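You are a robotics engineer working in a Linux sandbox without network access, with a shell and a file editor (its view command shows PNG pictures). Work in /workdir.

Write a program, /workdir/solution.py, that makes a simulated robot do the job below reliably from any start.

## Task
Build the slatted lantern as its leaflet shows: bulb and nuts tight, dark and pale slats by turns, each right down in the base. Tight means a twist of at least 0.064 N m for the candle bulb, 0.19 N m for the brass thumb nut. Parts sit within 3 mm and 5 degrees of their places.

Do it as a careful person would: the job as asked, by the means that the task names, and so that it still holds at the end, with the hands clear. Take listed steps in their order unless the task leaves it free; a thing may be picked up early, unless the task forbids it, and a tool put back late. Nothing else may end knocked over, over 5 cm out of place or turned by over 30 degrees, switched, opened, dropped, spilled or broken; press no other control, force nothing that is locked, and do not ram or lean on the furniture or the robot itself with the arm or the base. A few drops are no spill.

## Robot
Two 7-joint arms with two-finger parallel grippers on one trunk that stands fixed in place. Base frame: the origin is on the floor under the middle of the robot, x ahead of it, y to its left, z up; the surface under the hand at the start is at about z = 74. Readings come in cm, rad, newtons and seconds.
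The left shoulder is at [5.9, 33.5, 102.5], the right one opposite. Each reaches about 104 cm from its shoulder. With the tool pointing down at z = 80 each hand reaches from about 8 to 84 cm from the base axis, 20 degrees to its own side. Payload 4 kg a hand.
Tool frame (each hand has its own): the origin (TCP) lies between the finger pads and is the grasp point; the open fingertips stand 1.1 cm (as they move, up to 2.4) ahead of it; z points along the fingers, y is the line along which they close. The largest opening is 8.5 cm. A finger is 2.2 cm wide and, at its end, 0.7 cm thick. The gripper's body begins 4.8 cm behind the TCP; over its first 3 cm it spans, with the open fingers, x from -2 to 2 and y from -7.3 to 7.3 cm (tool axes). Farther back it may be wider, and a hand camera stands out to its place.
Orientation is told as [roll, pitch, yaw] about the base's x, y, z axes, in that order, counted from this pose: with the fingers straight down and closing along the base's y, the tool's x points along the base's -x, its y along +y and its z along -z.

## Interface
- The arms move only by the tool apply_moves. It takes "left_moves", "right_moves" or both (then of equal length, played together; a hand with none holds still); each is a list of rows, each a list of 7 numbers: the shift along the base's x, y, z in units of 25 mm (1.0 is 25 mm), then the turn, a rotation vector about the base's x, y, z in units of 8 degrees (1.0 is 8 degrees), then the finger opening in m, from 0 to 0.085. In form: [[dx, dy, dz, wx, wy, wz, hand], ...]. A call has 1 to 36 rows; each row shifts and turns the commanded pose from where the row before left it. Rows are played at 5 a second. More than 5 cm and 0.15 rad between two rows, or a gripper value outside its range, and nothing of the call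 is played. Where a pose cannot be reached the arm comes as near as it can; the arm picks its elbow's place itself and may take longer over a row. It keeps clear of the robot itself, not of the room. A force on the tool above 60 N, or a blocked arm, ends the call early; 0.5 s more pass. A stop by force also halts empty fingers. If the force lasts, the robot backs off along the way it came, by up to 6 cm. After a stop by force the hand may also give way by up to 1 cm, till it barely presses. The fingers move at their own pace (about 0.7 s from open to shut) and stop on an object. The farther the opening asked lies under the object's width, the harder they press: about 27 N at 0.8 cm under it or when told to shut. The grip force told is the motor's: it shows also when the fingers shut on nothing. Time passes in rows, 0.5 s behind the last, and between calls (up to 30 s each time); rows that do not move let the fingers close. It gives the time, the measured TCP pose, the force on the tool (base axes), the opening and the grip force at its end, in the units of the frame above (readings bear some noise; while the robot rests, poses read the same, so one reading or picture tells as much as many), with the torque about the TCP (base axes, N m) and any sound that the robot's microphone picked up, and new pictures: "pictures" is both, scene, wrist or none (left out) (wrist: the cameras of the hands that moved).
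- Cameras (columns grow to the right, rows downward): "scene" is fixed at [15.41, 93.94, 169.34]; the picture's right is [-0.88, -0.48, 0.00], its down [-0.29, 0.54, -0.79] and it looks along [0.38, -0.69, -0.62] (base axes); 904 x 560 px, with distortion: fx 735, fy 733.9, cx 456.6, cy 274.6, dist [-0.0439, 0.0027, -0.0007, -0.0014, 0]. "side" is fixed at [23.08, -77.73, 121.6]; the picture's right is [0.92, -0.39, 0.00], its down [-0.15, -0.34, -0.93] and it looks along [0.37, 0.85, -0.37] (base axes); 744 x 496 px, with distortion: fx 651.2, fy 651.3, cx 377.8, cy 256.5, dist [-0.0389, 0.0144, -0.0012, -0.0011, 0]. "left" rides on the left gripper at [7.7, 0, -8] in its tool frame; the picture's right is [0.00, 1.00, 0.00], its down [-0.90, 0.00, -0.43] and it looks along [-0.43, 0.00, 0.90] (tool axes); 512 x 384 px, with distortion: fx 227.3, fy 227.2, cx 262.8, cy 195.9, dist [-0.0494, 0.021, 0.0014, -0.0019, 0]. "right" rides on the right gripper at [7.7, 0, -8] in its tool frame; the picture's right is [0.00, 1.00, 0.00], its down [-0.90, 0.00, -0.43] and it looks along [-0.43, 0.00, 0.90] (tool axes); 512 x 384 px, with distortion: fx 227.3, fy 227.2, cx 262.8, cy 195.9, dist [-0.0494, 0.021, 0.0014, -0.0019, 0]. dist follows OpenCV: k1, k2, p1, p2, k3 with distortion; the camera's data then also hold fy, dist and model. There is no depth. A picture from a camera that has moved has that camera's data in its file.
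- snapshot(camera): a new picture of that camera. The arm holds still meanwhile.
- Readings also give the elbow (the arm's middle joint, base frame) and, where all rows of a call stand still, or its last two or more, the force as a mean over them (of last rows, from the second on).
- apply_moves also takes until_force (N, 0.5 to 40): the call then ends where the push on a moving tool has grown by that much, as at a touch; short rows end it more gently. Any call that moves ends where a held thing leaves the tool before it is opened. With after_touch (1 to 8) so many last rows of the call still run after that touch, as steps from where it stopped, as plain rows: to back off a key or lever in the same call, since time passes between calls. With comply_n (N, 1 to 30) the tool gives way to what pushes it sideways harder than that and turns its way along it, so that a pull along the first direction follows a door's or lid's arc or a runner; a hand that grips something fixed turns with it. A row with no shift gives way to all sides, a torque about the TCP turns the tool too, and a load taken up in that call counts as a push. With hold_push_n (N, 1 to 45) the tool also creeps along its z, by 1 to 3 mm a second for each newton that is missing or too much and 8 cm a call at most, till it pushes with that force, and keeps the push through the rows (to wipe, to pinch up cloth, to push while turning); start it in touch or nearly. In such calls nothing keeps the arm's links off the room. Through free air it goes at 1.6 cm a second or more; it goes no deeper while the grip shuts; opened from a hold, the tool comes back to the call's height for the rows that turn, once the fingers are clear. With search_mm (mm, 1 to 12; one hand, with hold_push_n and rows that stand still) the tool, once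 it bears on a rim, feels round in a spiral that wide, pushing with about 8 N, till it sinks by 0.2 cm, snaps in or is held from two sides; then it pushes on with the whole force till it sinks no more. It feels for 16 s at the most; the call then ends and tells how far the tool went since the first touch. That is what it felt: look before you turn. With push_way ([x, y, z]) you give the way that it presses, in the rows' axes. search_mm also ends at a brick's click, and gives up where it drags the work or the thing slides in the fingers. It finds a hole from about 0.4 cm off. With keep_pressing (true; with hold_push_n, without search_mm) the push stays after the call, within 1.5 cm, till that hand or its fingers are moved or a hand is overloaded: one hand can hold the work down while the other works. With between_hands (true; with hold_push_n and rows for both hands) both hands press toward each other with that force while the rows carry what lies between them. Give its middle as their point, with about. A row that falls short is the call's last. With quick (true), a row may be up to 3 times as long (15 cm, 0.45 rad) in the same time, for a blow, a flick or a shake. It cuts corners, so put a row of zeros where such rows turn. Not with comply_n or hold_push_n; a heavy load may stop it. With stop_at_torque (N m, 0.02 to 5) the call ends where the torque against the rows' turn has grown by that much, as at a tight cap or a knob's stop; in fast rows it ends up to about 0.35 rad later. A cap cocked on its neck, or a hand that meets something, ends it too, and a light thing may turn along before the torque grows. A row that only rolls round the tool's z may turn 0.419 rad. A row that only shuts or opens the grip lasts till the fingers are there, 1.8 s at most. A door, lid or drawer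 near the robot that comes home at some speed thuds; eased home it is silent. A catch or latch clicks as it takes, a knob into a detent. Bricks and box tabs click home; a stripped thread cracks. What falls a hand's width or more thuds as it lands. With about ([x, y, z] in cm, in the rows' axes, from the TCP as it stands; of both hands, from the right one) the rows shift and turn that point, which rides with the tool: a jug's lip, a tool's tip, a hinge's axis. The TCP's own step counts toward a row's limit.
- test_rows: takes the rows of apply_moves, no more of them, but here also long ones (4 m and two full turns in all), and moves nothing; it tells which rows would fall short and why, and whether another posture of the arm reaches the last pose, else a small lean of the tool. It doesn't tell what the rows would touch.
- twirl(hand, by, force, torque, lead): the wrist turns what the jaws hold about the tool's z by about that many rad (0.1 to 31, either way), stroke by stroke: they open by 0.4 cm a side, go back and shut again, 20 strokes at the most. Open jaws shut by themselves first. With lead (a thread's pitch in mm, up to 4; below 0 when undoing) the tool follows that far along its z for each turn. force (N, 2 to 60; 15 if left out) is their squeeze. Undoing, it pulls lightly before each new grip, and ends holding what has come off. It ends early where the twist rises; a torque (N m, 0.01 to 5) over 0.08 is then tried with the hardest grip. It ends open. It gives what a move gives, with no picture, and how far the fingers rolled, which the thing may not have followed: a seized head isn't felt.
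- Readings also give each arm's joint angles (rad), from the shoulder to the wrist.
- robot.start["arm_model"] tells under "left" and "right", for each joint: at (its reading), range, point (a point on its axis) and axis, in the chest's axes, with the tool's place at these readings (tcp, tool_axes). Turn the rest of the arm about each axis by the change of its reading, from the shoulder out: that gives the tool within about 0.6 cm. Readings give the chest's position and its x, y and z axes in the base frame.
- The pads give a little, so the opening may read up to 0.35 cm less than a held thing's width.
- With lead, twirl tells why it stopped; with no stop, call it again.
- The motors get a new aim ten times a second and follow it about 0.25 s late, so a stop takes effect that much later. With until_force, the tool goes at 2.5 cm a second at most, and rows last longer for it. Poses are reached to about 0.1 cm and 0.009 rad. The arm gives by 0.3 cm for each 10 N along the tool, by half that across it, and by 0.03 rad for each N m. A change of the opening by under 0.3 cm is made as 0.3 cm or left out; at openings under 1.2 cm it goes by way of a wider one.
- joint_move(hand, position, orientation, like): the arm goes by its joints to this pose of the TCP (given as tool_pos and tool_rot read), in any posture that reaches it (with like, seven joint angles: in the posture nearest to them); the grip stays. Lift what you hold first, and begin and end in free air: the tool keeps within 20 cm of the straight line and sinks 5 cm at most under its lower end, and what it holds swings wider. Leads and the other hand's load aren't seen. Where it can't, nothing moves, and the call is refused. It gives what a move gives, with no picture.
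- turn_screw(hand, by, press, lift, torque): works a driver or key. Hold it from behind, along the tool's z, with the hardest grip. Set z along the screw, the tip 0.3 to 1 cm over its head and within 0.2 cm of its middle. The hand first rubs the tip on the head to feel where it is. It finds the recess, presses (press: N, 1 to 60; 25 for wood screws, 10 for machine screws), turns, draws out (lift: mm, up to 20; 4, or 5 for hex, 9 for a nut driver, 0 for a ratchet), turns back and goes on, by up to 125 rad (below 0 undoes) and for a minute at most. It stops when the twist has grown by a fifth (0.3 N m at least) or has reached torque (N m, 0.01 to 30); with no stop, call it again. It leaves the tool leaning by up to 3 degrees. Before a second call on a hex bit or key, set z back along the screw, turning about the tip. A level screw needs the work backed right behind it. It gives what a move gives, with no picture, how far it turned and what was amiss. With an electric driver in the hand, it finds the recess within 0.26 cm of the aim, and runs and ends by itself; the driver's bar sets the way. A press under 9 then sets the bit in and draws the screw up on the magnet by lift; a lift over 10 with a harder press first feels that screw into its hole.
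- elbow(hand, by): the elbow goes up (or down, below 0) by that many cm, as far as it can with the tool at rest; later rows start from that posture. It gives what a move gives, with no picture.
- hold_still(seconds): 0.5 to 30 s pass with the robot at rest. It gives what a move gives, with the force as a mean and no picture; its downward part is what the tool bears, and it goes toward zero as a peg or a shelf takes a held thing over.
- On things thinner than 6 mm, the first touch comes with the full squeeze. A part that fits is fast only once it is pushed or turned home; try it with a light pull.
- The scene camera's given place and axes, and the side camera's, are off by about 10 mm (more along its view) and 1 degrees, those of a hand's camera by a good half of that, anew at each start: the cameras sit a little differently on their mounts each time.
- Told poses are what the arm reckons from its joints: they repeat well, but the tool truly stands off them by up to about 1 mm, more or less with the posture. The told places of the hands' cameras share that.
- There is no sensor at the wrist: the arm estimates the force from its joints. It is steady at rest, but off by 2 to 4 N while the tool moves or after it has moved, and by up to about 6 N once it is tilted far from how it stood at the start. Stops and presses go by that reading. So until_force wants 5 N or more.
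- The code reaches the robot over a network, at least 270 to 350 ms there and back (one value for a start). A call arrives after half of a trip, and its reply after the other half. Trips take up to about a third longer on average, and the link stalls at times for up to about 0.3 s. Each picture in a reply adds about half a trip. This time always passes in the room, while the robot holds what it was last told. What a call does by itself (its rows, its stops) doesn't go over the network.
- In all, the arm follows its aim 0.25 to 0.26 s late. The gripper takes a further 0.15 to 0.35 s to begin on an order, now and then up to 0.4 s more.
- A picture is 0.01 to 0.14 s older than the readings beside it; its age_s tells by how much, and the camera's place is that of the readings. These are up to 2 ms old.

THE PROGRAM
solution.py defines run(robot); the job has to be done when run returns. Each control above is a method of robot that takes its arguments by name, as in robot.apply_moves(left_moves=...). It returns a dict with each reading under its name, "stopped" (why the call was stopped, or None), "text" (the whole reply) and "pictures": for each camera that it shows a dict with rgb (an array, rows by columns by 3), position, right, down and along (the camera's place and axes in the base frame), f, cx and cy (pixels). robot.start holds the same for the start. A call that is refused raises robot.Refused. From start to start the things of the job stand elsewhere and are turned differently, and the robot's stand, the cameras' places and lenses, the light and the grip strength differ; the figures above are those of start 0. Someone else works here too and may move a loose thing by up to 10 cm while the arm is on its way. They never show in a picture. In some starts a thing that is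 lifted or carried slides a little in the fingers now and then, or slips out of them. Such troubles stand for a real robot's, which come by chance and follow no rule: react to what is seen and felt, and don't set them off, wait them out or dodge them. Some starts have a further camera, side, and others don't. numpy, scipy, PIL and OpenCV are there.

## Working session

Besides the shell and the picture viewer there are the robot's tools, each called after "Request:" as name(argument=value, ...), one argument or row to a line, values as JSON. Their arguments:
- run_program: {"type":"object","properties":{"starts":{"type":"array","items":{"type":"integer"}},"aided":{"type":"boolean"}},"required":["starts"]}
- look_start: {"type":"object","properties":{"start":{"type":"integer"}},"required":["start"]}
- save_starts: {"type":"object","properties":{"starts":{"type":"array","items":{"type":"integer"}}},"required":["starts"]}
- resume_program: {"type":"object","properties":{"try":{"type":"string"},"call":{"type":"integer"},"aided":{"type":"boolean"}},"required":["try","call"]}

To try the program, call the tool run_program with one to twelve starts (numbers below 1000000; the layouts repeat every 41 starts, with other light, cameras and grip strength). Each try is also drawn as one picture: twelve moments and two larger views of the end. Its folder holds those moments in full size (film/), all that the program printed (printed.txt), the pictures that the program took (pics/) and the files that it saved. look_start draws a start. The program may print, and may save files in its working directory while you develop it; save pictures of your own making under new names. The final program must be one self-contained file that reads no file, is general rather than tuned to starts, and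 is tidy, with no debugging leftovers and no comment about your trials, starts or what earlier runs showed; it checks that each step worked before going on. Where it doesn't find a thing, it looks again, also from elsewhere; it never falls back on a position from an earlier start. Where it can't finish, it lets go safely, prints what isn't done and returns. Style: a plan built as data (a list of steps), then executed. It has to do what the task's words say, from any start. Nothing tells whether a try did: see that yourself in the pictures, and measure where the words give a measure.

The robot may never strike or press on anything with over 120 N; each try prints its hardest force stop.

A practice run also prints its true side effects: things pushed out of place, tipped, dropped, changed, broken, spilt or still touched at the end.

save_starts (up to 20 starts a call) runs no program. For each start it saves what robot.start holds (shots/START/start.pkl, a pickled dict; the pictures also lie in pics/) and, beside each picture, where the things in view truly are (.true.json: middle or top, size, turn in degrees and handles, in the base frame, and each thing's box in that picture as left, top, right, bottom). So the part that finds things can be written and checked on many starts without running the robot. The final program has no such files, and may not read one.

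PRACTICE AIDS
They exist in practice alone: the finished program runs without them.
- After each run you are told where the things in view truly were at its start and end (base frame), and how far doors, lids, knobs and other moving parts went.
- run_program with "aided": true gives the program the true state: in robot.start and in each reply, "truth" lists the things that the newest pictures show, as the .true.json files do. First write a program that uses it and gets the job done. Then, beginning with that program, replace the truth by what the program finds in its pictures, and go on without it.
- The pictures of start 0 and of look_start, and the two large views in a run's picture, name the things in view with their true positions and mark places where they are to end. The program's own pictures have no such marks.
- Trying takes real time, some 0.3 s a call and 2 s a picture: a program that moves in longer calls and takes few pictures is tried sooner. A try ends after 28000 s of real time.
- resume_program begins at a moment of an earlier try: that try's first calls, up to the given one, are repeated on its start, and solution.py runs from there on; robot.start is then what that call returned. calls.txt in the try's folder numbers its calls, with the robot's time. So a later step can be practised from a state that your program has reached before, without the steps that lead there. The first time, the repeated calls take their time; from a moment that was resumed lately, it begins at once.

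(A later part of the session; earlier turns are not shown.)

```bash
cd /workdir/dev; ls -la . src; cat mk.sh; cat src/a_geom.py
```

```text
.:
total 124
drwxr-xr-x 4 agent agent 4096 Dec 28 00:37 .
drwxr-xr-x 8 agent agent 4096 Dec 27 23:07 ..
-rw-r--r-- 1 agent agent 1566 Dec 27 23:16 ba.py
drwxr-xr-x 2 agent agent 4096 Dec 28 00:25 cache
-rw-r--r-- 1 agent agent 2012 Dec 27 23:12 cam.py
-rw-r--r-- 1 agent agent  176 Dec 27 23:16 d4_left.npy
-rw-r--r-- 1 agent agent  176 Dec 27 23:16 d4_right.npy
-rw-r--r-- 1 agent agent 1085 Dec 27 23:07 e1.py
-rw-r--r-- 1 agent agent 1276 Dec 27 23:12 e2.py
-rw-r--r-- 1 agent agent 1573 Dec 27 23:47 e3.py
-rw-r--r-- 1 agent agent 1106 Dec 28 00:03 e4.py
-rw-r--r-- 1 agent agent 1218 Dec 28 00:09 e5.py
-rw-r--r-- 1 agent agent  791 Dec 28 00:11 e6.py
-rw-r--r-- 1 agent agent 1342 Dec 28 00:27 e7.py
-rw-r--r-- 1 agent agent 6785 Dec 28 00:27 exp_common.py
-rwxr-xr-x 1 agent agent  260 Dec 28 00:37 lg
-rw-r--r-- 1 agent agent 2122 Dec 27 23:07 lib0.py
-rwxr-xr-x 1 agent agent  116 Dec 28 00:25 mk.sh
-rw-r--r-- 1 agent agent  803 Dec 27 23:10 mont.py
-rw-r--r-- 1 agent agent 2226 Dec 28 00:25 off.py
drwxr-xr-x 2 agent agent 4096 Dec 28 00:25 src
-rw-r--r-- 1 agent agent  739 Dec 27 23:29 t1.py
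-rw-r--r-- 1 agent agent 1346 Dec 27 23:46 t2.py
-rw-r--r-- 1 agent agent 1623 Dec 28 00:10 t3.py
-rw-r--r-- 1 agent agent  869 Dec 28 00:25 t4.py
-rw-r--r-- 1 agent agent 1036 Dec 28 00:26 t5.py
-rw-r--r-- 1 agent agent 2074 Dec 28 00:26 t6.py
-rw-r--r-- 1 agent agent 1107 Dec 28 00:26 t7.py
-rw-r--r-- 1 agent agent  804 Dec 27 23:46 truthbench.py
-rw-r--r-- 1 agent agent  904 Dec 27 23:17 vt.py

src:
total 60
drwxr-xr-x 2 agent agent  4096 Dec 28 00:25 .
drwxr-xr-x 4 agent agent  4096 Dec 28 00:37 ..
-rw-r--r-- 1 agent agent  9055 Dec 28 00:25 a_geom.py
-rw-r--r-- 1 agent agent  9791 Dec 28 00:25 b_arm.py
-rw-r--r-- 1 agent agent  4261 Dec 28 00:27 c_kit.py
-rw-r--r-- 1 agent agent  7011 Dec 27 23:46 d_plan.py
-rw-r--r-- 1 agent agent 11688 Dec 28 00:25 e_view.py
#!/bin/bash
# mk.sh files... : src + files -> solution.py
cd /workdir/dev; cat src/[a-z]_*.py "$@" > ../solution.py
import math
from dataclasses import dataclass, field
from functools import lru_cache
from itertools import combinations, product

import cv2
import numpy as np
from scipy import ndimage
from scipy.optimize import least_squares
from scipy.spatial.transform import Rotation

# ----------------------------------------------------------------------------------------------
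# Poses and solids. Lengths are in cm, angles in rad; a pose is a 4 x 4 matrix.
# ----------------------------------------------------------------------------------------------

DEG = math.pi / 180
X, Y, Z = np.eye(3)
DOWN = np.diag([-1.0, 1.0, -1.0])


class Trouble(Exception):
    """A step did not work out."""


def unit(v):
    v = np.asarray(v, float)
    return v / np.maximum(np.linalg.norm(v, axis=-1, keepdims=True), 1e-12)


def length(v):
    return float(np.linalg.norm(v))


def wrap(angle, period=2 * math.pi):
    return (angle + period / 2) % period - period / 2


def turn(vector):
    return cv2.Rodrigues(np.asarray(vector, float))[0]


def turn_vector(matrix):
    return Rotation.from_matrix(matrix).as_rotvec()


def turn_between(a, b):
    """The smallest turn that takes direction a to direction b."""
    axis = np.cross(a, b)
    if length(axis) < 1e-9:
        return np.eye(3) if np.dot(a, b) > 0 else turn(math.pi * unit(np.cross(a, [0.3, 0.9, 0.1])))
    return turn(unit(axis) * math.atan2(length(axis), np.dot(a, b)))


def angle_between(a, b):
    return math.atan2(length(np.cross(a, b)), np.dot(a, b))


def pose(position=(0, 0, 0), axes=None):
    result = np.eye(4)
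    result[:3, 3] = position
    if axes is not None:
        result[:3, :3] = axes
    return result


def inverse(p):
    return pose(-p[:3, :3].T @ p[:3, 3], p[:3, :3].T)


def carry(p, points):
    return np.asarray(points, float) @ p[:3, :3].T + p[:3, 3]


def shifted(p, shift):
    return pose(shift) @ p


def turned(p, vector, about):
    return pose(about, turn(vector)) @ pose(-np.asarray(about)) @ p


def gap_between(a, b):
    """Distance and angle between two poses."""
    return length(a[:3, 3] - b[:3, 3]), length(turn_vector(a[:3, :3] @ b[:3, :3].T))


def heading(p):
    return math.atan2(p[1, 0], p[0, 0])


def tilt(p):
    return angle_between(p[:3, 2], Z)


def facing(yaw, lean):
    """Tool axes with the fingers leaning from straight down toward yaw; the camera trails."""
    return turn(yaw * Z) @ turn(-lean * Y) @ DOWN


@dataclass
class Solid:
    """A box, a cylinder along z or an ellipsoid, by its middle pose and its half sizes."""
    form: str
    place: np.ndarray
    half: np.ndarray
    bore: float = 0.0

    def at(self, p):
        return Solid(self.form, p @ self.place, self.half, self.bore)

    def distance(self, points):
        local = (points - self.place[:3, 3]) @ self.place[:3, :3]
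        if self.form == "egg":
            size = np.linalg.norm(local / self.half, axis=-1)
            return size * (size - 1) / np.maximum(np.linalg.norm(local / self.half ** 2, axis=-1), 1e-9)
        if self.form == "box":
            out = np.abs(local) - self.half
        else:
            out = np.stack([np.hypot(local[..., 0], local[..., 1]) - self.half[0],
                            np.abs(local[..., 2]) - self.half[2]], -1)
        return np.linalg.norm(np.maximum(out, 0), axis=-1) + np.minimum(out.max(-1), 0)

    def extent(self):
        reach = np.abs(self.place[:3, :3]) @ self.half
        return self.place[:3, 3] - reach, self.place[:3, 3] + reach

    def skin(self, spacing):
        """Points spread over the surface."""
        ticks = [np.linspace(-h, h, max(2, math.ceil(2 * h / spacing) + 1)) for h in self.half]
        if self.form == "box":
            grid = np.stack(np.meshgrid(*ticks), -1).reshape(-1, 3)
            return carry(self.place, grid[(np.abs(grid) >= self.half - 1e-9).any(1)])
        count = max(8, math.ceil(2 * math.pi * self.half[0] / spacing))
        angle, z = np.meshgrid(np.arange(count) * 2 * math.pi / count, ticks[2])
        radius = self.half[0] * (np.sqrt(np.maximum(1 - (z / self.half[2]) ** 2, 0)) if self.form == "egg" else 1)
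        return carry(self.place, np.stack([radius * np.cos(angle), radius * np.sin(angle), z], -1).reshape(-1, 3))

    def blocks(self, eye, points, slack=0.08):
        """Which of the sight lines from the eye to the points pass through this solid."""
        half = np.maximum(self.half - slack, 0.02)
        start = (eye - self.place[:3, 3]) @ self.place[:3, :3] / half
        way = (points - eye) @ self.place[:3, :3] / half
        enter, leave = np.zeros(len(points)), np.ones(len(points))
        round_axes = {"box": 0, "rod": 2, "egg": 3}[self.form]
        if round_axes:
            s, w = start[:round_axes], way[:, :round_axes]
            a, b = np.maximum((w * w).sum(1), 1e-12), w @ s
            root = np.sqrt(np.maximum(b * b - a * (s @ s - 1), 0))
            enter, leave = np.maximum(enter, (-b - root) / a), np.minimum(leave, (-b + root) / a)
        for k in range(round_axes, 3):
            w = np.where(np.abs(way[:, k]) < 1e-9, 1e-9, way[:, k])
            near, far = (-1 - start[k]) / w, (1 - start[k]) / w
            enter, leave = np.maximum(enter, np.minimum(near, far)), np.minimum(leave, np.maximum(near, far))
        blocked = leave > enter
        if self.bore:
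            ends = [np.hypot(*(start[:2] + t[:, None] * way[:, :2]).T) * half[0] for t in (enter, leave)]
            blocked &= np.maximum(*ends) > self.bore + slack
        return blocked

    def outline(self, eye, spacing):
        """The edges that face the eye: points, directions, the way into the solid, and whether each is a contour."""
        eye, half, edges = carry(inverse(self.place), eye), self.half, []

        def ticks(size, least=1):
            count = max(least, round(size / spacing))
            return (np.arange(count)[:, None] + 0.5) / count

        def add(points, along, inward, faces):
            columns = [np.broadcast_to(v, points.shape) for v in (points, along, inward, np.reshape(faces, (-1, 1)))]
            edges.append(np.stack(columns, 1)[columns[3][:, 0] > 0])

        if self.form == "box":
            for k, a, b in product(range(3), (-1, 1), (-1, 1)):
                u, v, w = np.roll(np.eye(3), -k, 0) * [[1], [a], [b]]
                if half[k] > 0.1:
                    add(half * (v + w + (2 * ticks(2 * half[k]) - 1) * u), u, -v - w,
                        sum(eye @ n > half @ np.abs(n) for n in (v, w)))
        else:
            angle = 2 * math.pi * ticks(2 * math.pi * half[0], 10)
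            if self.form == "rod":
                out = np.cos(angle) * X + np.sin(angle) * Y
                for s in (-1, 1):
                    add(half * (out + s * Z), np.cross(Z, out), -out - s * Z, (out @ eye > half[0]) + int(s * eye[2] > half[2]))
                    side = math.atan2(eye[1], eye[0]) + s * math.acos(min(half[0] / max(length(eye[:2]), 1e-6), 1))
                    flank = np.array([math.cos(side), math.sin(side), 0])
                    add(half * (flank + (2 * ticks(2 * half[2]) - 1) * Z), Z, -flank, int(half[2] > 0.1 and length(eye[:2]) > half[0]))
            else:
                angle = 2 * math.pi * ticks(math.pi * (half[0] + half[2]))
                ahead, far = unit(eye / half), length(eye / half)
                side = unit(np.cross(ahead, (0.01, 0.02, 1)))
                out = np.cos(angle) * side + np.sin(angle) * np.cross(ahead, side)
                add(half * (ahead / far + math.sqrt(max(1 - far ** -2, 0)) * out), unit(half * np.cross(ahead, out)), -half * out, 1)
        edges, axes = np.concatenate(edges), self.place[:3, :3].T
        return carry(self.place, edges[:, 0]), edges[:, 1] @ axes, edges[:, 2] @ axes, edges[:, 3, 0] == 1


def box(x, y, z):
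    """A box between two bounds along each axis."""
    bounds = np.array([x, y, z], float)
    return Solid("box", pose(bounds.mean(1)), np.abs(bounds[:, 1] - bounds[:, 0]) / 2)


def rod(radius, low, high, x=0.0, y=0.0, form="rod", bore=0.0):
    return Solid(form, pose((x, y, (low + high) / 2)), np.array([radius, radius, (high - low) / 2]), bore)


def bar(a, b, half_x, half_y, form="box"):
    """A box or cylinder that runs from point a to point b."""
    a, b = np.asarray(a, float), np.asarray(b, float)
    return Solid(form, pose((a + b) / 2, turn_between(Z, unit(b - a))), np.array([half_x, half_y, length(b - a) / 2]))


def clearance(points, margins, solids, cap=1.5):
    """The least room, beyond their margins, between some points and some solids."""
    points = points.reshape(-1, 3)
    margins = np.resize(margins, len(points))
    reach = cap + margins.max()
    low, high = points.min(0) - reach, points.max(0) + reach
    least = cap
    for solid in solids:
        a, b = solid.extent()
        if (a > high).any() or (b < low).any():
            continue
        near = ((points > a - reach) & (points < b + reach)).all(1)
        if near.any():
            least = min(least, (solid.distance(points[near]) - margins[near]).min())
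    return least
```

```bash
cd /workdir/dev; cat src/b_arm.py src/c_kit.py
```

```text
# ----------------------------------------------------------------------------------------------
# The hand's shape, the arm's reach and its moves
# ----------------------------------------------------------------------------------------------

WIDEST = 8.5
FAR_REACH, NEAR_REACH = 72.6, 27.0          # shoulder to wrist
ROLL_RANGE = (-2.85, 3.3)                   # the last joint; the elbow swings out for the upper end
CAMERA_MOUNT = pose((7.7, 0, -8.05), turn(-0.445 * Y) @ turn(math.pi / 2 * Z))


def fingertip(opening):
    """How far the fingertips stand ahead of the TCP."""
    return 1.1 + 0.93 * (math.sqrt(5.715 ** 2 - (opening / 2 - 0.49) ** 2) - 4.3)


@lru_cache(None)
def hand_solids(opening):
    """The hand in its tool frame, as pairs of a solid and the room to keep round it."""
    tip, half = fingertip(opening), opening / 2
    knuckle = 5.2 + 0.16 * opening, -6.3 - 0.27 * opening
    solids = []
    for s in (-1, 1):
        joint = (0, s * (half + 1.9), tip - 4.5)
        solids += [(box((-1.1, 1.1), (s * half, s * (half + 0.75)), (tip - 3.8, tip)), 0.08),
                   (box((-0.75, 0.75), (s * (half + 0.7), s * (half + 1.3)), (tip - 4.2, tip - 1.6)), 0.15),
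                   (box((-1.9, 1.9), (s * (half + 0.1), s * (half + 1.6)), (tip - 5.3, tip - 3.9)), 0.25),
                   (box((-1.4, 1.4), (s * (half + 1.6), s * (half + 2.9)), (tip - 5.6, tip - 3.9)), 0.25),
                   (bar(joint, (0, s * knuckle[0], knuckle[1] - 0.6), 1.4, 0.7), 0.3),
                   (bar((0, s * (half + 0.8), tip - 4.8), (0, s * 1.3, -7.6), 1.9, 0.6), 0.3)]
    solids += [(box((-2, 2), (-4.2, 4.2), (-10, -6.5)), 0.4),
               (box((-2, 2), (-2, 2), (-6.5, -4.8)), 0.3),
               (rod(3.9, -22, -9.7), 0.4),
               (rod(4.7, -35, -22), 0.8),
               (box((-5.8, -2), (-1.7, 1.7), (-11.8, -8)), 0.4),
               (box((3.5, 7.4), (-4.6, 4.6), (-16.3, -13.4)), 0.5),
               (bar((3.6, 0, -12.1), (7.2, 0, -10.2), 0.6, 0.6), 0.5),
               (bar((7.65, 0, -8.3), (8.75, 0, -10.9), 1.3, 1.4), 0.6)]
    return solids


@lru_cache(None)
def hand_skin(opening):
    """Points on the hand, and the room that each is to keep."""
    skins = [(solid.skin(0.75 if room < 0.2 else 1.0 if room < 0.7 else 1.8), room)
             for solid, room in hand_solids(opening)]
    return np.vstack([s for s, _ in skins]), np.concatenate([np.full(len(s), room) for s, room in skins])


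def swing_and_yaw(axes):
    """Splits tool axes into a yaw about the vertical and the level turn that follows it."""
    swing = turn_between(-Z, axes[:, 2])
    return turn_vector(swing), heading(swing.T @ axes @ DOWN)


def line(a, b, step=2.0, turn_step=0.1):
    """Poses on the straight way from a to b, without a."""
    distance, angle = gap_between(a, b)
    count = max(1, math.ceil(max(distance / step, angle / turn_step)))
    vector = turn_vector(b[:3, :3] @ a[:3, :3].T)
    return [pose(a[:3, 3] + t * (b[:3, 3] - a[:3, 3]), turn(t * vector) @ a[:3, :3])
            for t in np.arange(1, count + 1) / count]


class Arm:
    """One arm: what it can reach, what it was last told, and its moves."""

    def __init__(self, robot, side):
        self.robot, self.side = robot, side
        self.sign = 1 if side == "left" else -1
        model = robot.start["arm_model"][side]
        points = np.array(model["point"]) + robot.start["chest position"]
        tcp = np.array(model["tcp"]) + robot.start["chest position"]
        self.shoulder = points[1]
        self.links = length(points[3] - points[1]), length(points[5] - points[3]), length(tcp - points[5])
        self.read(robot.start)
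        self.aim = self.tool.copy()
        self.grip = WIDEST
        self.held = None
        self.lens_error = np.zeros(6)
        self.flange = np.eye(3)
        self.flange = self.joint_axes(self.joints).T @ self.mirror(self.tool[:3, :3])

    def read(self, reply):
        def value(name):
            return np.array(reply[f"{self.side}_{name}"], float)
        self.reply = reply
        self.tool = pose(value("tool_pos"), Rotation.from_euler("xyz", value("tool_rot")).as_matrix() @ DOWN)
        self.force, self.torque = value("contact_force"), value("torque")
        self.opening, self.squeeze = float(value("opening")), float(value("finger_force"))
        self.joints, self.elbow = value("joint angles"), value("elbow")

    # Reach

    def mirror(self, axes):
        flip = np.diag([1.0, self.sign, 1.0])
        return flip @ axes @ flip

    @staticmethod
    def joint_axes(joints):
        axes = np.eye(3)
        for angle, axis in zip(joints, (-Z, Y, Z, Y, Z, Y, Z)):
            axes = axes @ turn(angle * axis)
        return axes

    def wrist(self, tool):
        return tool[:3, 3] - self.links[2] * tool[:3, 2]

    def stretch(self, tool):
        return length(self.wrist(tool) - self.shoulder)

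    def elbow_for(self, tool, swivel=0.5):
        """Where the elbow is when it is swung outward from its highest place by the swivel."""
        upper, fore, _ = self.links
        span = min(max(self.stretch(tool), 12.0), upper + fore - 0.01)
        along = unit(self.wrist(tool) - self.shoulder)
        out = unit(np.cross(Z, along))
        foot = (upper ** 2 - fore ** 2 + span ** 2) / (2 * span)
        away = math.cos(swivel) * np.cross(along, out) + math.sin(swivel) * self.sign * out
        return self.shoulder + foot * along + math.sqrt(upper ** 2 - foot ** 2) * away

    def wrist_joints(self, tool):
        """The bend of the wrist and the roll of the last joint in the usual posture."""
        flip = np.array([1.0, self.sign, 1.0])
        fore = unit(self.wrist(tool) - self.elbow_for(tool)) * flip
        local = (self.mirror(tool[:3, :3]) @ self.flange.T).T @ fore
        roll = math.atan2(local[1], -local[0])
        return math.acos(np.clip(local[2], -1, 1)), (roll - ROLL_RANGE[1]) % (2 * math.pi) + ROLL_RANGE[1] - 2 * math.pi

    def strain(self, tool):
        """0 for an easy pose, rising to 1 at the limit of what the arm can do."""
        stretch = self.stretch(tool)
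        bend, roll = self.wrist_joints(tool)
        return max(0.0, (stretch - FAR_REACH) / 4 + 1, (NEAR_REACH - stretch) / 6 + 1, (bend - 1.65) / 0.3,
                   (0.7 - bend) / 0.4, (roll - ROLL_RANGE[1]) / 0.5 + 1, (ROLL_RANGE[0] - roll) / 0.3 + 1)

    def within_reach(self, tool):
        """The pose, leaned toward the shoulder about its TCP as far as the reach demands."""
        inward = self.shoulder - tool[:3, 3]
        for _ in range(60):
            if self.stretch(tool) <= FAR_REACH and self.wrist_joints(tool)[0] < 1.92:
                break
            tool = turned(tool, DEG * unit(np.cross(-tool[:3, 2], inward)), tool[:3, 3])
        return tool

    def sweep(self, a, b):
        """Poses from a to b that roll the hand the way round that its last joint allows."""
        (swing_a, yaw_a), (swing_b, yaw_b) = swing_and_yaw(a[:3, :3]), swing_and_yaw(b[:3, :3])
        for extra in (0, 2 * math.pi, -2 * math.pi):
            yaw = wrap(yaw_b - yaw_a) + extra
            count = max(1, math.ceil(max(length(b[:3, 3] - a[:3, 3]) / 3, (abs(yaw) + length(swing_b - swing_a)) / 0.13)))
            path = [self.within_reach(pose(a[:3, 3] + t * (b[:3, 3] - a[:3, 3]),
                                           turn(swing_a + t * (swing_b - swing_a)) @ facing(yaw_a + t * yaw, 0)))
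                    for t in np.arange(1, count + 1) / count]
            rolls = [self.wrist_joints(p)[1] for p in [a] + path]
            if abs(np.unwrap(rolls)[-1] - rolls[-1]) < 1 and np.unwrap(rolls).max() < ROLL_RANGE[1] + 0.15:
                return path
        return None

    def solids(self, tool=None):
        """The hand and the forearm where they stand."""
        elbow = self.elbow if tool is None else self.elbow_for(tool)
        tool = self.tool if tool is None else tool
        hand = [solid.at(tool) for solid, _ in hand_solids(round(self.opening, 1))]
        return hand + [bar(self.wrist(tool), elbow, 5, 5, "rod")]

    # Moves

    def rows(self, path):
        rows, last = [], self.aim
        for goal in path:
            for p in line(last, goal, 4.8, 0.145):
                rows.append([*((p[:3, 3] - last[:3, 3]) / 2.5), *(turn_vector(p[:3, :3] @ last[:3, :3].T) / (8 * DEG)),
                             self.grip / 100])
                last = p
        return [[float(v) for v in row] for row in rows]

    def follow(self, path, rest=0, **options):
        """Plays a path; tells why it ended early, or None."""
        rows = self.rows(path) + [[0.0] * 6 + [self.grip / 100]] * rest
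        size = math.ceil(len(rows) / math.ceil(len(rows) / 36))
        for first in range(0, len(rows), size):
            self.read(self.robot.apply_moves(**{f"{self.side}_moves": rows[first:first + size]}, **options))
            if self.reply["stopped"]:
                break
        goal = path[-1] if path else self.aim
        distance, angle = gap_between(self.tool, goal)
        missed = "fell short" if distance > 0.4 or angle > 0.03 else None
        self.aim = self.tool.copy() if self.reply["stopped"] or missed else goal.copy()
        return self.reply["stopped"] or missed

    def nudge(self, goal, step=2.0, **options):
        """A straight move by which the measured pose is to get to the goal; the arm's aims lie 1 mm and 0.5 deg apart."""
        swing = turn_vector(goal[:3, :3] @ self.tool[:3, :3].T)
        axes = turn(swing * (np.abs(swing) > 0.33 * DEG)) @ self.aim[:3, :3]
        return self.follow(line(self.aim, pose(self.aim[:3, 3] + np.round(goal[:3, 3] - self.tool[:3, 3], 1), axes), step), **options)

        self.grip = min(max(opening, 0.0), WIDEST)
        self.follow([], rest=1)


# ----------------------------------------------------------------------------------------------
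# The kit. A part's frame has its origin in the middle of its foot and z along its axis; the
# lantern's frame has its origin in the middle of the base's top face.
# ----------------------------------------------------------------------------------------------

PITCH = 5.8                                 # rods and slots stand this far from the middle
BASE_HEIGHT, SOCKET_TOP, ROD_TIP = 2.4, 3.0, 14.8
FRAME_FOOT, FRAME_TOP = 13.0, 14.0
MAT_THICKNESS = 1.0
QUARTERS = [turn(k * math.pi / 2 * Z) for k in range(4)]
CORNERS = [(q @ (PITCH, PITCH, 0))[:2] for q in QUARTERS]


@dataclass(eq=False)
class Kind:
    name: str
    height: float
    solids: list
    holes: list = ()                        # their mouths, which look darker than the face round them
    spins: int = 24                         # turns about its axis that leave it the same
    dark: bool = False
    width: float = 0.0                      # between the fingers
    hold: tuple = ()                        # height of the grip, and how far the fingertips pass it
    leans: tuple = (0, 10, 20, 30, 45, -10, -20, -30, -45)

    @lru_cache(None)
    def skin(self):
        return np.vstack([solid.skin(0.8) for solid in self.solids])


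def mouths(radius, *heights):
    return [rod(radius, z, z) for z in heights]


def slot_mouths(z):
    return [box((PITCH - 0.38, PITCH + 0.38), (y - 1.33, y + 1.33), (z, z)).at(pose(axes=q)) for q in QUARTERS for y in (-1.9, 1.9)]


SLAT_SHAPE = dict(height=17.7, solids=[box((-1.2, 1.2), (-0.25, 0.25), (0, 15.5)), box((-1.6, 1.6), (-0.25, 0.25), (15.5, 17.7))],
                  spins=2, width=0.5, hold=(17.1, 1.1), leans=(15, 25, 35, 45, 55, 62, 70))
COLLAR = Kind("brass collar", 1.4, [rod(2.83, 0, 1.38, bore=2.62)], mouths(1.35, 0.22), width=5.7, hold=(0.9, 0.75))
BULB = Kind("candle bulb", 8.6, [rod(0.68, 0, 2.6), rod(1.75, 2.0, 8.6, form="egg")], width=3.5, hold=(5.3, 1.1))
SHADE = Kind("opal shade", 11.0, [rod(2.5, 0, 11)], mouths(2.27, 0, 11), width=5.0, hold=(9.8, 1.2))
SLEEVE = Kind("corner sleeve", 13.0, [rod(0.79, 0, 13)], mouths(0.38, 0, 13), dark=True, width=1.6, hold=(11.8, 1.2),
              leans=(0, 10, 20, 30, 40, 50))
FRAME = Kind("top frame", 1.0, [box((4, 7.5), (-7.5, 4), (0, 1)).at(pose(axes=q)) for q in QUARTERS],
             slot_mouths(1) + [rod(0.38, 1, 1, x, y) for x, y in CORNERS], spins=4, width=3.5, hold=(0.5, 1.0),
             leans=(0, 10, 20, 30, -10, -20, -30))
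NUT = Kind("thumb nut", 1.6, [rod(0.58, 0, 0.46), rod(1.2, 0.46, 1.6)], mouths(0.3, 0, 1.6), width=2.4, hold=(1.05, 0.7))
DARK_SLAT = Kind("dark slat", dark=True, **SLAT_SHAPE)
PALE_SLAT = Kind("pale slat", **SLAT_SHAPE)
SLATS = (DARK_SLAT, PALE_SLAT)
BASE = Kind("base", 0.0, [box((-7.5, 7.5), (-7.5, 7.5), (-BASE_HEIGHT, 0)), rod(1.2, 0, SOCKET_TOP)]
            + [rod(0.3, 0, ROD_TIP, x, y) for x, y in CORNERS], slot_mouths(0) + mouths(0.73, SOCKET_TOP), spins=4)
CLEATS = [box((7.5, 8.7), (-4.2, 4.2), (-BASE_HEIGHT, -1.2)).at(pose(axes=q)) for q in QUARTERS]
BASE_SOLIDS = BASE.solids + CLEATS


@dataclass(eq=False)
class Part:
    kind: Kind
    place: np.ndarray
    fitted: bool = False

    def solids(self):
        return [solid.at(self.place) for solid in self.kind.solids]

    def middle(self):
        return carry(self.place, (0, 0, self.kind.height / 2))


@dataclass
class Hold:
    """A part in a hand, with its pose in the tool's frame."""
    part: Part
    offset: np.ndarray


@dataclass
class Bench:
    """All that is known about the things on the table."""
    lantern: np.ndarray = None
    parts: list = field(default_factory=list)
    fixtures: list = field(default_factory=list)

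    def solids(self, without=None):
        return (self.fixtures + [solid.at(self.lantern) for solid in BASE_SOLIDS]
                + [solid for part in self.parts if part is not without for solid in part.solids()])

    def loose(self, *kinds):
        return [part for part in self.parts if part.kind in kinds and not part.fitted]

    def floor(self):
        return self.lantern[2, 3] - BASE_HEIGHT

    def ceiling(self):
        """The height above which the way is free."""
        return self.floor() + 20.0
```

```bash
cd /workdir/dev; cat src/d_plan.py src/e_view.py
```

```text
# ----------------------------------------------------------------------------------------------
# Choosing grips and ways
# ----------------------------------------------------------------------------------------------

def grips(kind, leans=None):
    """The ways to hold a kind of part, as pairs of a lean and the tool's pose in the part's frame."""
    height, depth = kind.hold
    for lean in np.array(leans or kind.leans) * DEG:
        axes = facing(0, lean)
        tip = height * Z + depth * axes[:, 2]
        if kind is not FRAME:
            tip[2] = max(tip[2], 0.17 + 1.1 * abs(math.sin(lean)))
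        for side in (-5.75, 5.75) if kind is FRAME else (0,):
            yield lean, pose(tip + side * Y - fingertip(kind.width) * axes[:, 2], axes)


def spins(kind, place):
    """The poses in which a part is the same as at a place; one of them has its y axis level."""
    if kind.spins > 4:
        axis = place[:3, 2]
        side = unit(np.cross(Z, axis)) if tilt(place) > 3 * DEG else unit(np.cross(axis, X))
        place = pose(place[:3, 3], np.column_stack([np.cross(side, axis), side, axis]))
    return [place @ pose(axes=turn(2 * math.pi * k / kind.spins * Z)) for k in range(kind.spins)]


def room_along(path, opening, solids, held=None, cap=1.5):
    """The least room that the hand, and what it holds, has along a path."""
    points, margins = hand_skin(round(opening, 1))
    if held is not None:
        load = carry(held.offset, held.part.kind.skin())
        points, margins = np.vstack([points, load]), np.concatenate([margins, np.full(len(load), 0.1)])
    least = cap
    for first in range(0, len(path), 4):
        least = min(least, clearance(np.array([carry(p, points) for p in path[first:first + 4]]), margins, solids, cap))
        if least < -0.5:
            break
    return least


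def rise_needed(tool, ceiling, held=None):
    lowest = carry(tool, hand_skin(WIDEST / 2)[0])[:, 2].min()
    if held is not None:
        lowest = min(lowest, carry(tool @ held.offset, held.part.kind.skin())[:, 2].min())
    return max(ceiling - lowest, 0.0)


def column(arm, foot, straight, rise, step=2.0):
    """Poses from a pose upward: upright as far as straight, then leaning as the reach demands."""
    heights = np.unique(np.concatenate([np.linspace(0, straight, math.ceil(straight / step) + 1),
                                        np.linspace(straight, max(rise, straight), math.ceil(abs(rise - straight) / step) + 1)]))
    return [shifted(foot, h * Z) if h <= straight else arm.within_reach(shifted(foot, h * Z)) for h in heights]


def room_cost(room):
    return math.inf if room < 0 else 0.6 * (1.5 - room) ** 2


def column_cost(arm, bench, foot, straight, opening, held, bound=math.inf):
    """What it costs to come down onto a pose and to leave it again; infinite where it cannot be done."""
    strain = max(arm.strain(foot), arm.strain(shifted(foot, straight * Z)))
    cost = 1.5 * strain ** 2
    if strain > 1 or cost >= bound:
        return math.inf
    solids = bench.solids(held.part)
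    flat = [s for s in solids if s.extent()[1][2] < carry(foot @ held.offset, held.part.kind.skin())[:, 2].min() + 0.4]
    tall = [s for s in solids if not any(s is f for f in flat)]
    if room_along([foot], opening, solids, cap=0.1) < 0:
        return math.inf
    path = column(arm, foot, straight, rise_needed(foot, bench.ceiling(), held))
    cost += 0.3 * max(arm.strain(p) for p in path[::3]) ** 2 + gap_between(path[0], path[-1])[1]
    free = [p for p in path if p[2, 3] - foot[2, 3] > straight]
    return cost + room_cost(min(room_along(path, opening, tall), room_along(free, opening, tall, held)))


@dataclass
class Transfer:
    """How a part gets from where it lies to a place."""
    arm: Arm
    held: Hold
    pick: np.ndarray
    put: np.ndarray
    cost: float


def pick_opening(kind):
    return min(kind.width + 1.8, WIDEST)


def draw_out(kind):
    """How far a part is lifted straight up from where it was kept."""
    return 3.4 if kind in SLATS else 2.0


def best_transfer(arms, bench, parts, places, straight, leans=None, extra_cost=None):
    """The cheapest way to take one of the parts to one of the places, or None."""
    best = None
    kind = parts[0].kind
    for arm, (lean, grip) in product(arms, list(grips(kind, leans))):
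        bound = best.cost if best else math.inf
        base = 0.5 * abs(lean) + (0.6 if lean < 0 else 0)
        cheapest = []
        for poses, lift, opening in (([(parts[0], s) for place in places for s in spins(kind, place)], straight, kind.width + 0.9),
                                     ([(part, s) for part in parts for s in spins(kind, part.place)], draw_out(kind), pick_opening(kind))):
            choice = None
            for part, place in sorted(poses, key=lambda item: arm.strain(item[1] @ grip)):
                tool = place @ grip
                limit = min(bound - base, choice[0] if choice else math.inf)
                more = 0.1 * abs(arm.wrist_joints(tool)[1] - 2.0) + (extra_cost(arm, tool, bool(cheapest)) if extra_cost else 0)
                cost = more + column_cost(arm, bench, tool, lift, opening, Hold(part, inverse(grip)), limit - more)
                if cost < limit:
                    choice = cost, part, tool
            if choice is None:
                break
            base += choice[0]
            cheapest.append(choice)
        else:
            (_, _, put), (_, part, pick) = cheapest
            best = Transfer(arm, Hold(part, inverse(grip)), pick, put, base)
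    return best


def route(arm, goal, solids, ceiling):
    """A free path from where the arm stands to a pose, or None."""
    start, best = arm.aim, (0.0, None)

    def raised(p, extra):
        return arm.within_reach(shifted(p, (rise_needed(p, ceiling + extra, arm.held)) * Z))

    def drawn_in(p):
        inward = (arm.shoulder + (42, 0, 0) - p[:3, 3]) * (1, 0.5, 0)
        return arm.within_reach(shifted(p, inward))

    high = raised(start, 3), raised(goal, 3)
    for stops in ([], [raised(start, 0), raised(goal, 0)], high, [high[0], drawn_in(high[0]), drawn_in(high[1]), high[1]],
                  [raised(start, 9), raised(goal, 9)], [drawn_in(start), drawn_in(high[0]), drawn_in(high[1]), high[1]]):
        stops = [start, *stops, goal]
        legs = [arm.sweep(a, b) for a, b in zip(stops, stops[1:]) if max(gap_between(a, b)) > 1e-4]
        if any(leg is None for leg in legs):
            continue
        path = [p for leg in legs for p in leg] or [goal]
        if min(arm.stretch(p) for p in path) < NEAR_REACH - 1:
            continue
        dense = [p for a, b in zip([start] + path, path) for p in line(a, b, 1.6, 0.1)]
        ends = min(room_along([p], max(arm.grip, arm.opening), solids, arm.held) for p in (start, goal))
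        room = room_along(dense, max(arm.grip, arm.opening), solids, arm.held)
        if room >= min(1.2, ends) - 0.05:
            return path
        if room > best[0]:
            best = room, path
    return best[1]



# ----------------------------------------------------------------------------------------------
# Pictures, and fitting the known shapes to their edges
# ----------------------------------------------------------------------------------------------

TONE_MIX = np.array([[0.33, 0.34, 0.33], [0.9, -0.9, 0], [0.45, 0.45, -0.9]], np.float32)


class View:
    """A picture, the pose of its camera, and the solids that stood in front of it."""

    def __init__(self, picture, lens_error=np.zeros(6), screens=()):
        self.rgb, self.screens = np.ascontiguousarray(picture["rgb"]), list(screens)
        self.focal = np.array([picture["f"], picture.get("fy", picture["f"])], float)
        self.centre = np.array([picture["cx"], picture["cy"]], float)
        self.distortion = np.array(picture.get("dist", np.zeros(5)), float)
        axes = np.column_stack([picture["right"], picture["down"], picture["along"]])
        self.told = pose(picture["position"], Rotation.from_matrix(axes).as_matrix())
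        self.correct(lens_error)
        self.size = np.array(self.rgb.shape[1::-1])
        self.tones = cv2.GaussianBlur(self.rgb.astype(np.float32) @ TONE_MIX.T, (0, 0), 0.6)
        across, down = (cv2.Sobel(self.tones, -1, *order) / 8 for order in ((1, 0), (0, 1)))
        energy = (across ** 2 + down ** 2).sum(2)
        self.grain = 1.0 + math.sqrt(np.percentile(energy, 40))
        lean = np.dstack([(across ** 2 - down ** 2).sum(2), 2 * (across * down).sum(2)])
        self.edges = cv2.GaussianBlur(lean / (energy + (2.5 * self.grain) ** 2)[..., None], (0, 0), 0.7)

    def correct(self, lens_error):
        self.place = self.told @ pose(lens_error[:3], turn(lens_error[3:]))

    @property
    def eye(self):
        return self.place[:3, 3]

    def project(self, points):
        local = (points - self.eye) @ self.place[:3, :3]
        depth = np.maximum(local[..., 2], 1e-3)
        x, y = np.clip(local[..., 0] / depth, -2, 2), np.clip(local[..., 1] / depth, -2, 2)
        k1, k2, p1, p2, k3 = self.distortion
        r2 = x * x + y * y
        scale = 1 + r2 * (k1 + r2 * (k2 + r2 * k3)) * (r2 < 3) + 2 * (p1 * y + p2 * x)
        return np.stack([x * scale + p2 * r2, y * scale + p1 * r2], -1) * self.focal + self.centre

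    def rays(self, pixels):
        flat = cv2.undistortPoints(((pixels - self.centre) / self.focal).reshape(-1, 1, 2), np.eye(3), self.distortion)
        return unit(np.column_stack([flat[:, 0], np.ones(len(flat))]) @ self.place[:3, :3].T)

    def sees(self, points, solids=()):
        pixels = self.project(points)
        seen = ((pixels > 4) & (pixels < self.size - 5)).all(1)
        if not seen.any():
            return seen
        ways = unit(points - self.eye)
        middle = unit(ways[seen].mean(0))
        spread = math.acos(min((ways[seen] @ middle).min(), 1))
        for solid in [*self.screens, *solids]:
            to_solid = solid.place[:3, 3] - self.eye
            far, size = length(to_solid), length(solid.half)
            if far < size or math.acos(np.clip(to_solid @ middle / far, -1, 1)) < spread + math.asin(size / far):
                seen &= ~solid.blocks(self.eye, points)
        return seen


def sample(image, pixels):
    """An image's values at some pixels."""
    flat = pixels.reshape(-1, 2).astype(np.float32)
    grid = np.resize(flat, (len(flat) // 1000 + 1, 1000, 2))
    values = cv2.remap(image, grid, None, cv2.INTER_LINEAR, borderMode=cv2.BORDER_CONSTANT)
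    return values.reshape(-1, *image.shape[2:])[:len(flat)].reshape(*pixels.shape[:-1], *image.shape[2:])


class Trace:
    """The edges of a thing that a view ought to show, as points in the thing's frame."""

    def __init__(self, kind, place, view, solids, pixels_apart=3.0):
        self.view = view
        eye = carry(inverse(place), view.eye)
        spacing = pixels_apart * length(eye - kind.height / 2 * Z) / view.focal[0]
        pieces = []
        for piece in [*kind.solids, *kind.holes]:
            points, along, inward, contour = piece.outline(eye, spacing)
            hole = piece.half[2] == 0
            keep = contour if hole else np.ones(len(points), bool)
            for other in kind.solids:
                if other is not piece:
                    keep = keep & ~other.blocks(eye, points) & (hole | (other.distance(points) > 0.01))
            foreshortened = np.linalg.norm(np.cross(along, unit(points - eye)), axis=1)
            darker = contour & (kind.dark or hole and kind is not COLLAR)
            pieces.append(np.column_stack([points, along, inward, np.where(contour, 1, 0.3) * foreshortened, darker])[keep])
        pieces = np.vstack(pieces)
        self.whole = pieces[:, 9].sum()
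        pieces = pieces[view.sees(carry(place, pieces[:, :3]), solids)]
        self.points, self.along, self.inward = pieces[:, :3], pieces[:, 3:6], pieces[:, 6:9]
        self.weight, self.darker = pieces[:, 9], pieces[:, 10] > 0

    def laid(self, place):
        """The edge points in the room and in the picture, and the edges' outward normals in the picture."""
        points = carry(place, self.points)
        pixels, ahead, inside = self.view.project(points + 0.01 * np.stack([0 * points, self.along, self.inward]) @ place[:3, :3].T)
        normals = unit(ahead - pixels)[:, ::-1] * (1, -1)
        return points, pixels, normals * np.where(((inside - pixels) * normals).sum(1) > 0, -1, 1)[:, None]

    def match(self, pixels, normals, reach):
        """How far the nearest fitting edge lies along each normal, and how sure that is."""
        steps = np.arange(-reach - 1, reach + 1.01, 0.5)
        beside = normals[:, None, None, ::-1] * (1, -1) * np.array([-1.2, 0, 1.2])[:, None]
        tones = sample(self.view.tones, pixels[:, None, None] + steps[:, None, None] * normals[:, None, None] + beside).mean(2)
        slope = tones[:, 2:] - tones[:, :-2]
        strength = np.linalg.norm(slope, axis=2) * np.where(self.darker[:, None] & (slope[..., 0] < 0), 0.25, 1)
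        before, here, after = strength[:, :-2], strength[:, 1:-1], strength[:, 2:]
        appeal = np.sqrt(here) * ((here >= before) & (here > after)) * np.exp(-0.7 * (steps[2:-2] / reach) ** 2)
        pick = np.arange(len(pixels)), appeal.argmax(1)
        before, here, after = before[pick], here[pick], after[pick]
        offset = steps[2:-2][pick[1]] + 0.25 * np.clip((after - before) / np.maximum(2 * here - before - after, 1e-6), -1, 1)
        return offset, (appeal[pick] > 0) * here ** 4 / (here ** 4 + (2 * self.view.grain) ** 4)


def traces(kind, place, views, solids, pixels_apart=3.0):
    middle = carry(place, [kind.height / 2 * Z])
    near = [view for view in views if (np.abs(view.project(middle) - view.size / 2) < view.size * 0.9).all()]
    return [t for t in (Trace(kind, place, view, solids, pixels_apart) for view in near) if len(t.points) >= 4]


def scan(kind, place, shifts, views, solids):
    """How well the pictures' edges agree with a thing at each of some shifts from a pose."""
    total, weight = np.zeros(len(shifts)), 6.0
    for trace in traces(kind, place, views, solids, 5.0):
        points, _, normals = trace.laid(place)
        wanted = np.column_stack([normals[:, 0] ** 2 - normals[:, 1] ** 2, 2 * normals[:, 0] * normals[:, 1]])
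        found = sample(trace.view.edges, trace.view.project(points + shifts[:, None]))
        total += np.maximum((found * wanted).sum(2), -0.2) @ trace.weight
        weight += trace.weight.sum()
    return total / weight


@dataclass
class Fit:
    place: np.ndarray
    agreement: float                        # the share of the expected edges that is there
    seen: float                             # how many whole outlines the pictures ought to show
    spread: np.ndarray                      # covariance of shift and turn about the pivot


def fit(kind, place, views, solids, slack, pivot=None, reaches=(3, 2, 1.5, 1.5), also=()):
    """Moves a thing till its edges lie on the pictures'. The slack is how far it may shift and turn in the pivot's frame."""
    pivot = pose(carry(place, kind.height / 2 * Z)) if pivot is None else pivot
    found = traces(kind, place, views, solids)
    prior = np.diag(1 / np.square(slack, dtype=float))
    change, normal, moved, hits = np.zeros(6), prior, place, 0.0
    for reach in reaches if found else ():
        slopes, offsets, weights = [], [], []
        for trace in found:
            points, pixels, normals = trace.laid(moved)
            offset, sure = trace.match(pixels, normals, reach)
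            pulled = trace.view.project(points + 0.01 * pivot[:3, :3].T[:, None])
            shift = ((pulled - pixels) * normals).sum(2).T / 0.01
            slopes.append(np.hstack([shift, np.cross(carry(inverse(pivot), points) - change[:3], shift)]))
            offsets.append(offset)
            weights.append(sure * trace.weight)
        slopes, offsets, weights = np.vstack(slopes), np.concatenate(offsets), np.concatenate(weights)
        step = np.zeros(6)
        for scale in np.array([1, 0.6, 0.4, 0.35]) * reach:
            trust = weights / (1 + ((offsets - slopes @ step) / scale) ** 2) ** 2
            normal = slopes.T @ (slopes * trust[:, None]) + prior
            step = np.linalg.solve(normal, slopes.T @ (trust * offsets) - prior @ change)
        change = change + step
        moved = pivot @ pose(change[:3], turn(change[3:])) @ inverse(pivot) @ place
        hits = weights @ np.exp(-((offsets - slopes @ step) / 0.9) ** 2)
    return Fit(moved, hits / (sum(t.weight.sum() for t in found) + 3), sum(t.weight.sum() / t.whole for t in found),
               np.linalg.inv(normal))


def calibrate(views):
    """The error of a hand camera's mount that makes the features of its pictures meet in the room."""
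    sift, features, pairs = cv2.SIFT_create(1500, contrastThreshold=0.02), [], []
    for view in views:
        grey = cv2.resize(cv2.cvtColor(view.rgb, cv2.COLOR_RGB2GRAY), None, fx=1.5, fy=1.5, interpolation=cv2.INTER_CUBIC)
        keys, looks = sift.detectAndCompute(grey, None)
        view.correct(np.zeros(6))
        pixels = (np.array([key.pt for key in keys]).reshape(-1, 2) + 0.25) / 1.5 - 0.5
        features.append((view.rays(pixels) @ view.told[:3, :3], looks))

    def misses(error, pairs):
        mount, result = pose(error[:3], turn(error[3:])), []
        for a, b, ways_a, ways_b in pairs:
            a, b = a.told @ mount, b.told @ mount
            plane = unit(np.cross(b[:3, 3] - a[:3, 3], ways_a @ a[:3, :3].T))
            result.append((plane * (ways_b @ b[:3, :3].T)).sum(1) * views[0].focal[0])
        return np.concatenate(result)

    for (a, (ways_a, looks_a)), (b, (ways_b, looks_b)) in combinations(zip(views, features), 2):
        matches = np.array([(m.queryIdx, m.trainIdx) for m, second in cv2.BFMatcher().knnMatch(looks_a, looks_b, k=2)
                            if m.distance < 0.75 * second.distance]).reshape(-1, 2)
        if len(matches) >= 8 and length(a.eye - b.eye) > 3:
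            ways_a, ways_b = ways_a[matches[:, 0]], ways_b[matches[:, 1]]
            good = (np.linalg.norm(ways_a - ways_b, axis=1) > 0.02) & (np.abs(misses(np.zeros(6), [(a, b, ways_a, ways_b)])) < 12)
            pairs.append((a, b, ways_a[good], ways_b[good]))
    if sum(len(pair[2]) for pair in pairs) < 60:
        raise Trouble("the pictures have too little in common to calibrate a hand camera")
    error, usual = np.zeros(6), np.array([0.6, 0.6, 0.6, 0.012, 0.012, 0.012])
    for scale in (2, 0.6, 0.3):
        error = least_squares(lambda e: np.append(misses(e, pairs), 0.15 * e / usual), error, loss="cauchy", f_scale=scale, x_scale=usual).x
    for view in views:
        view.correct(error)
    return error
```

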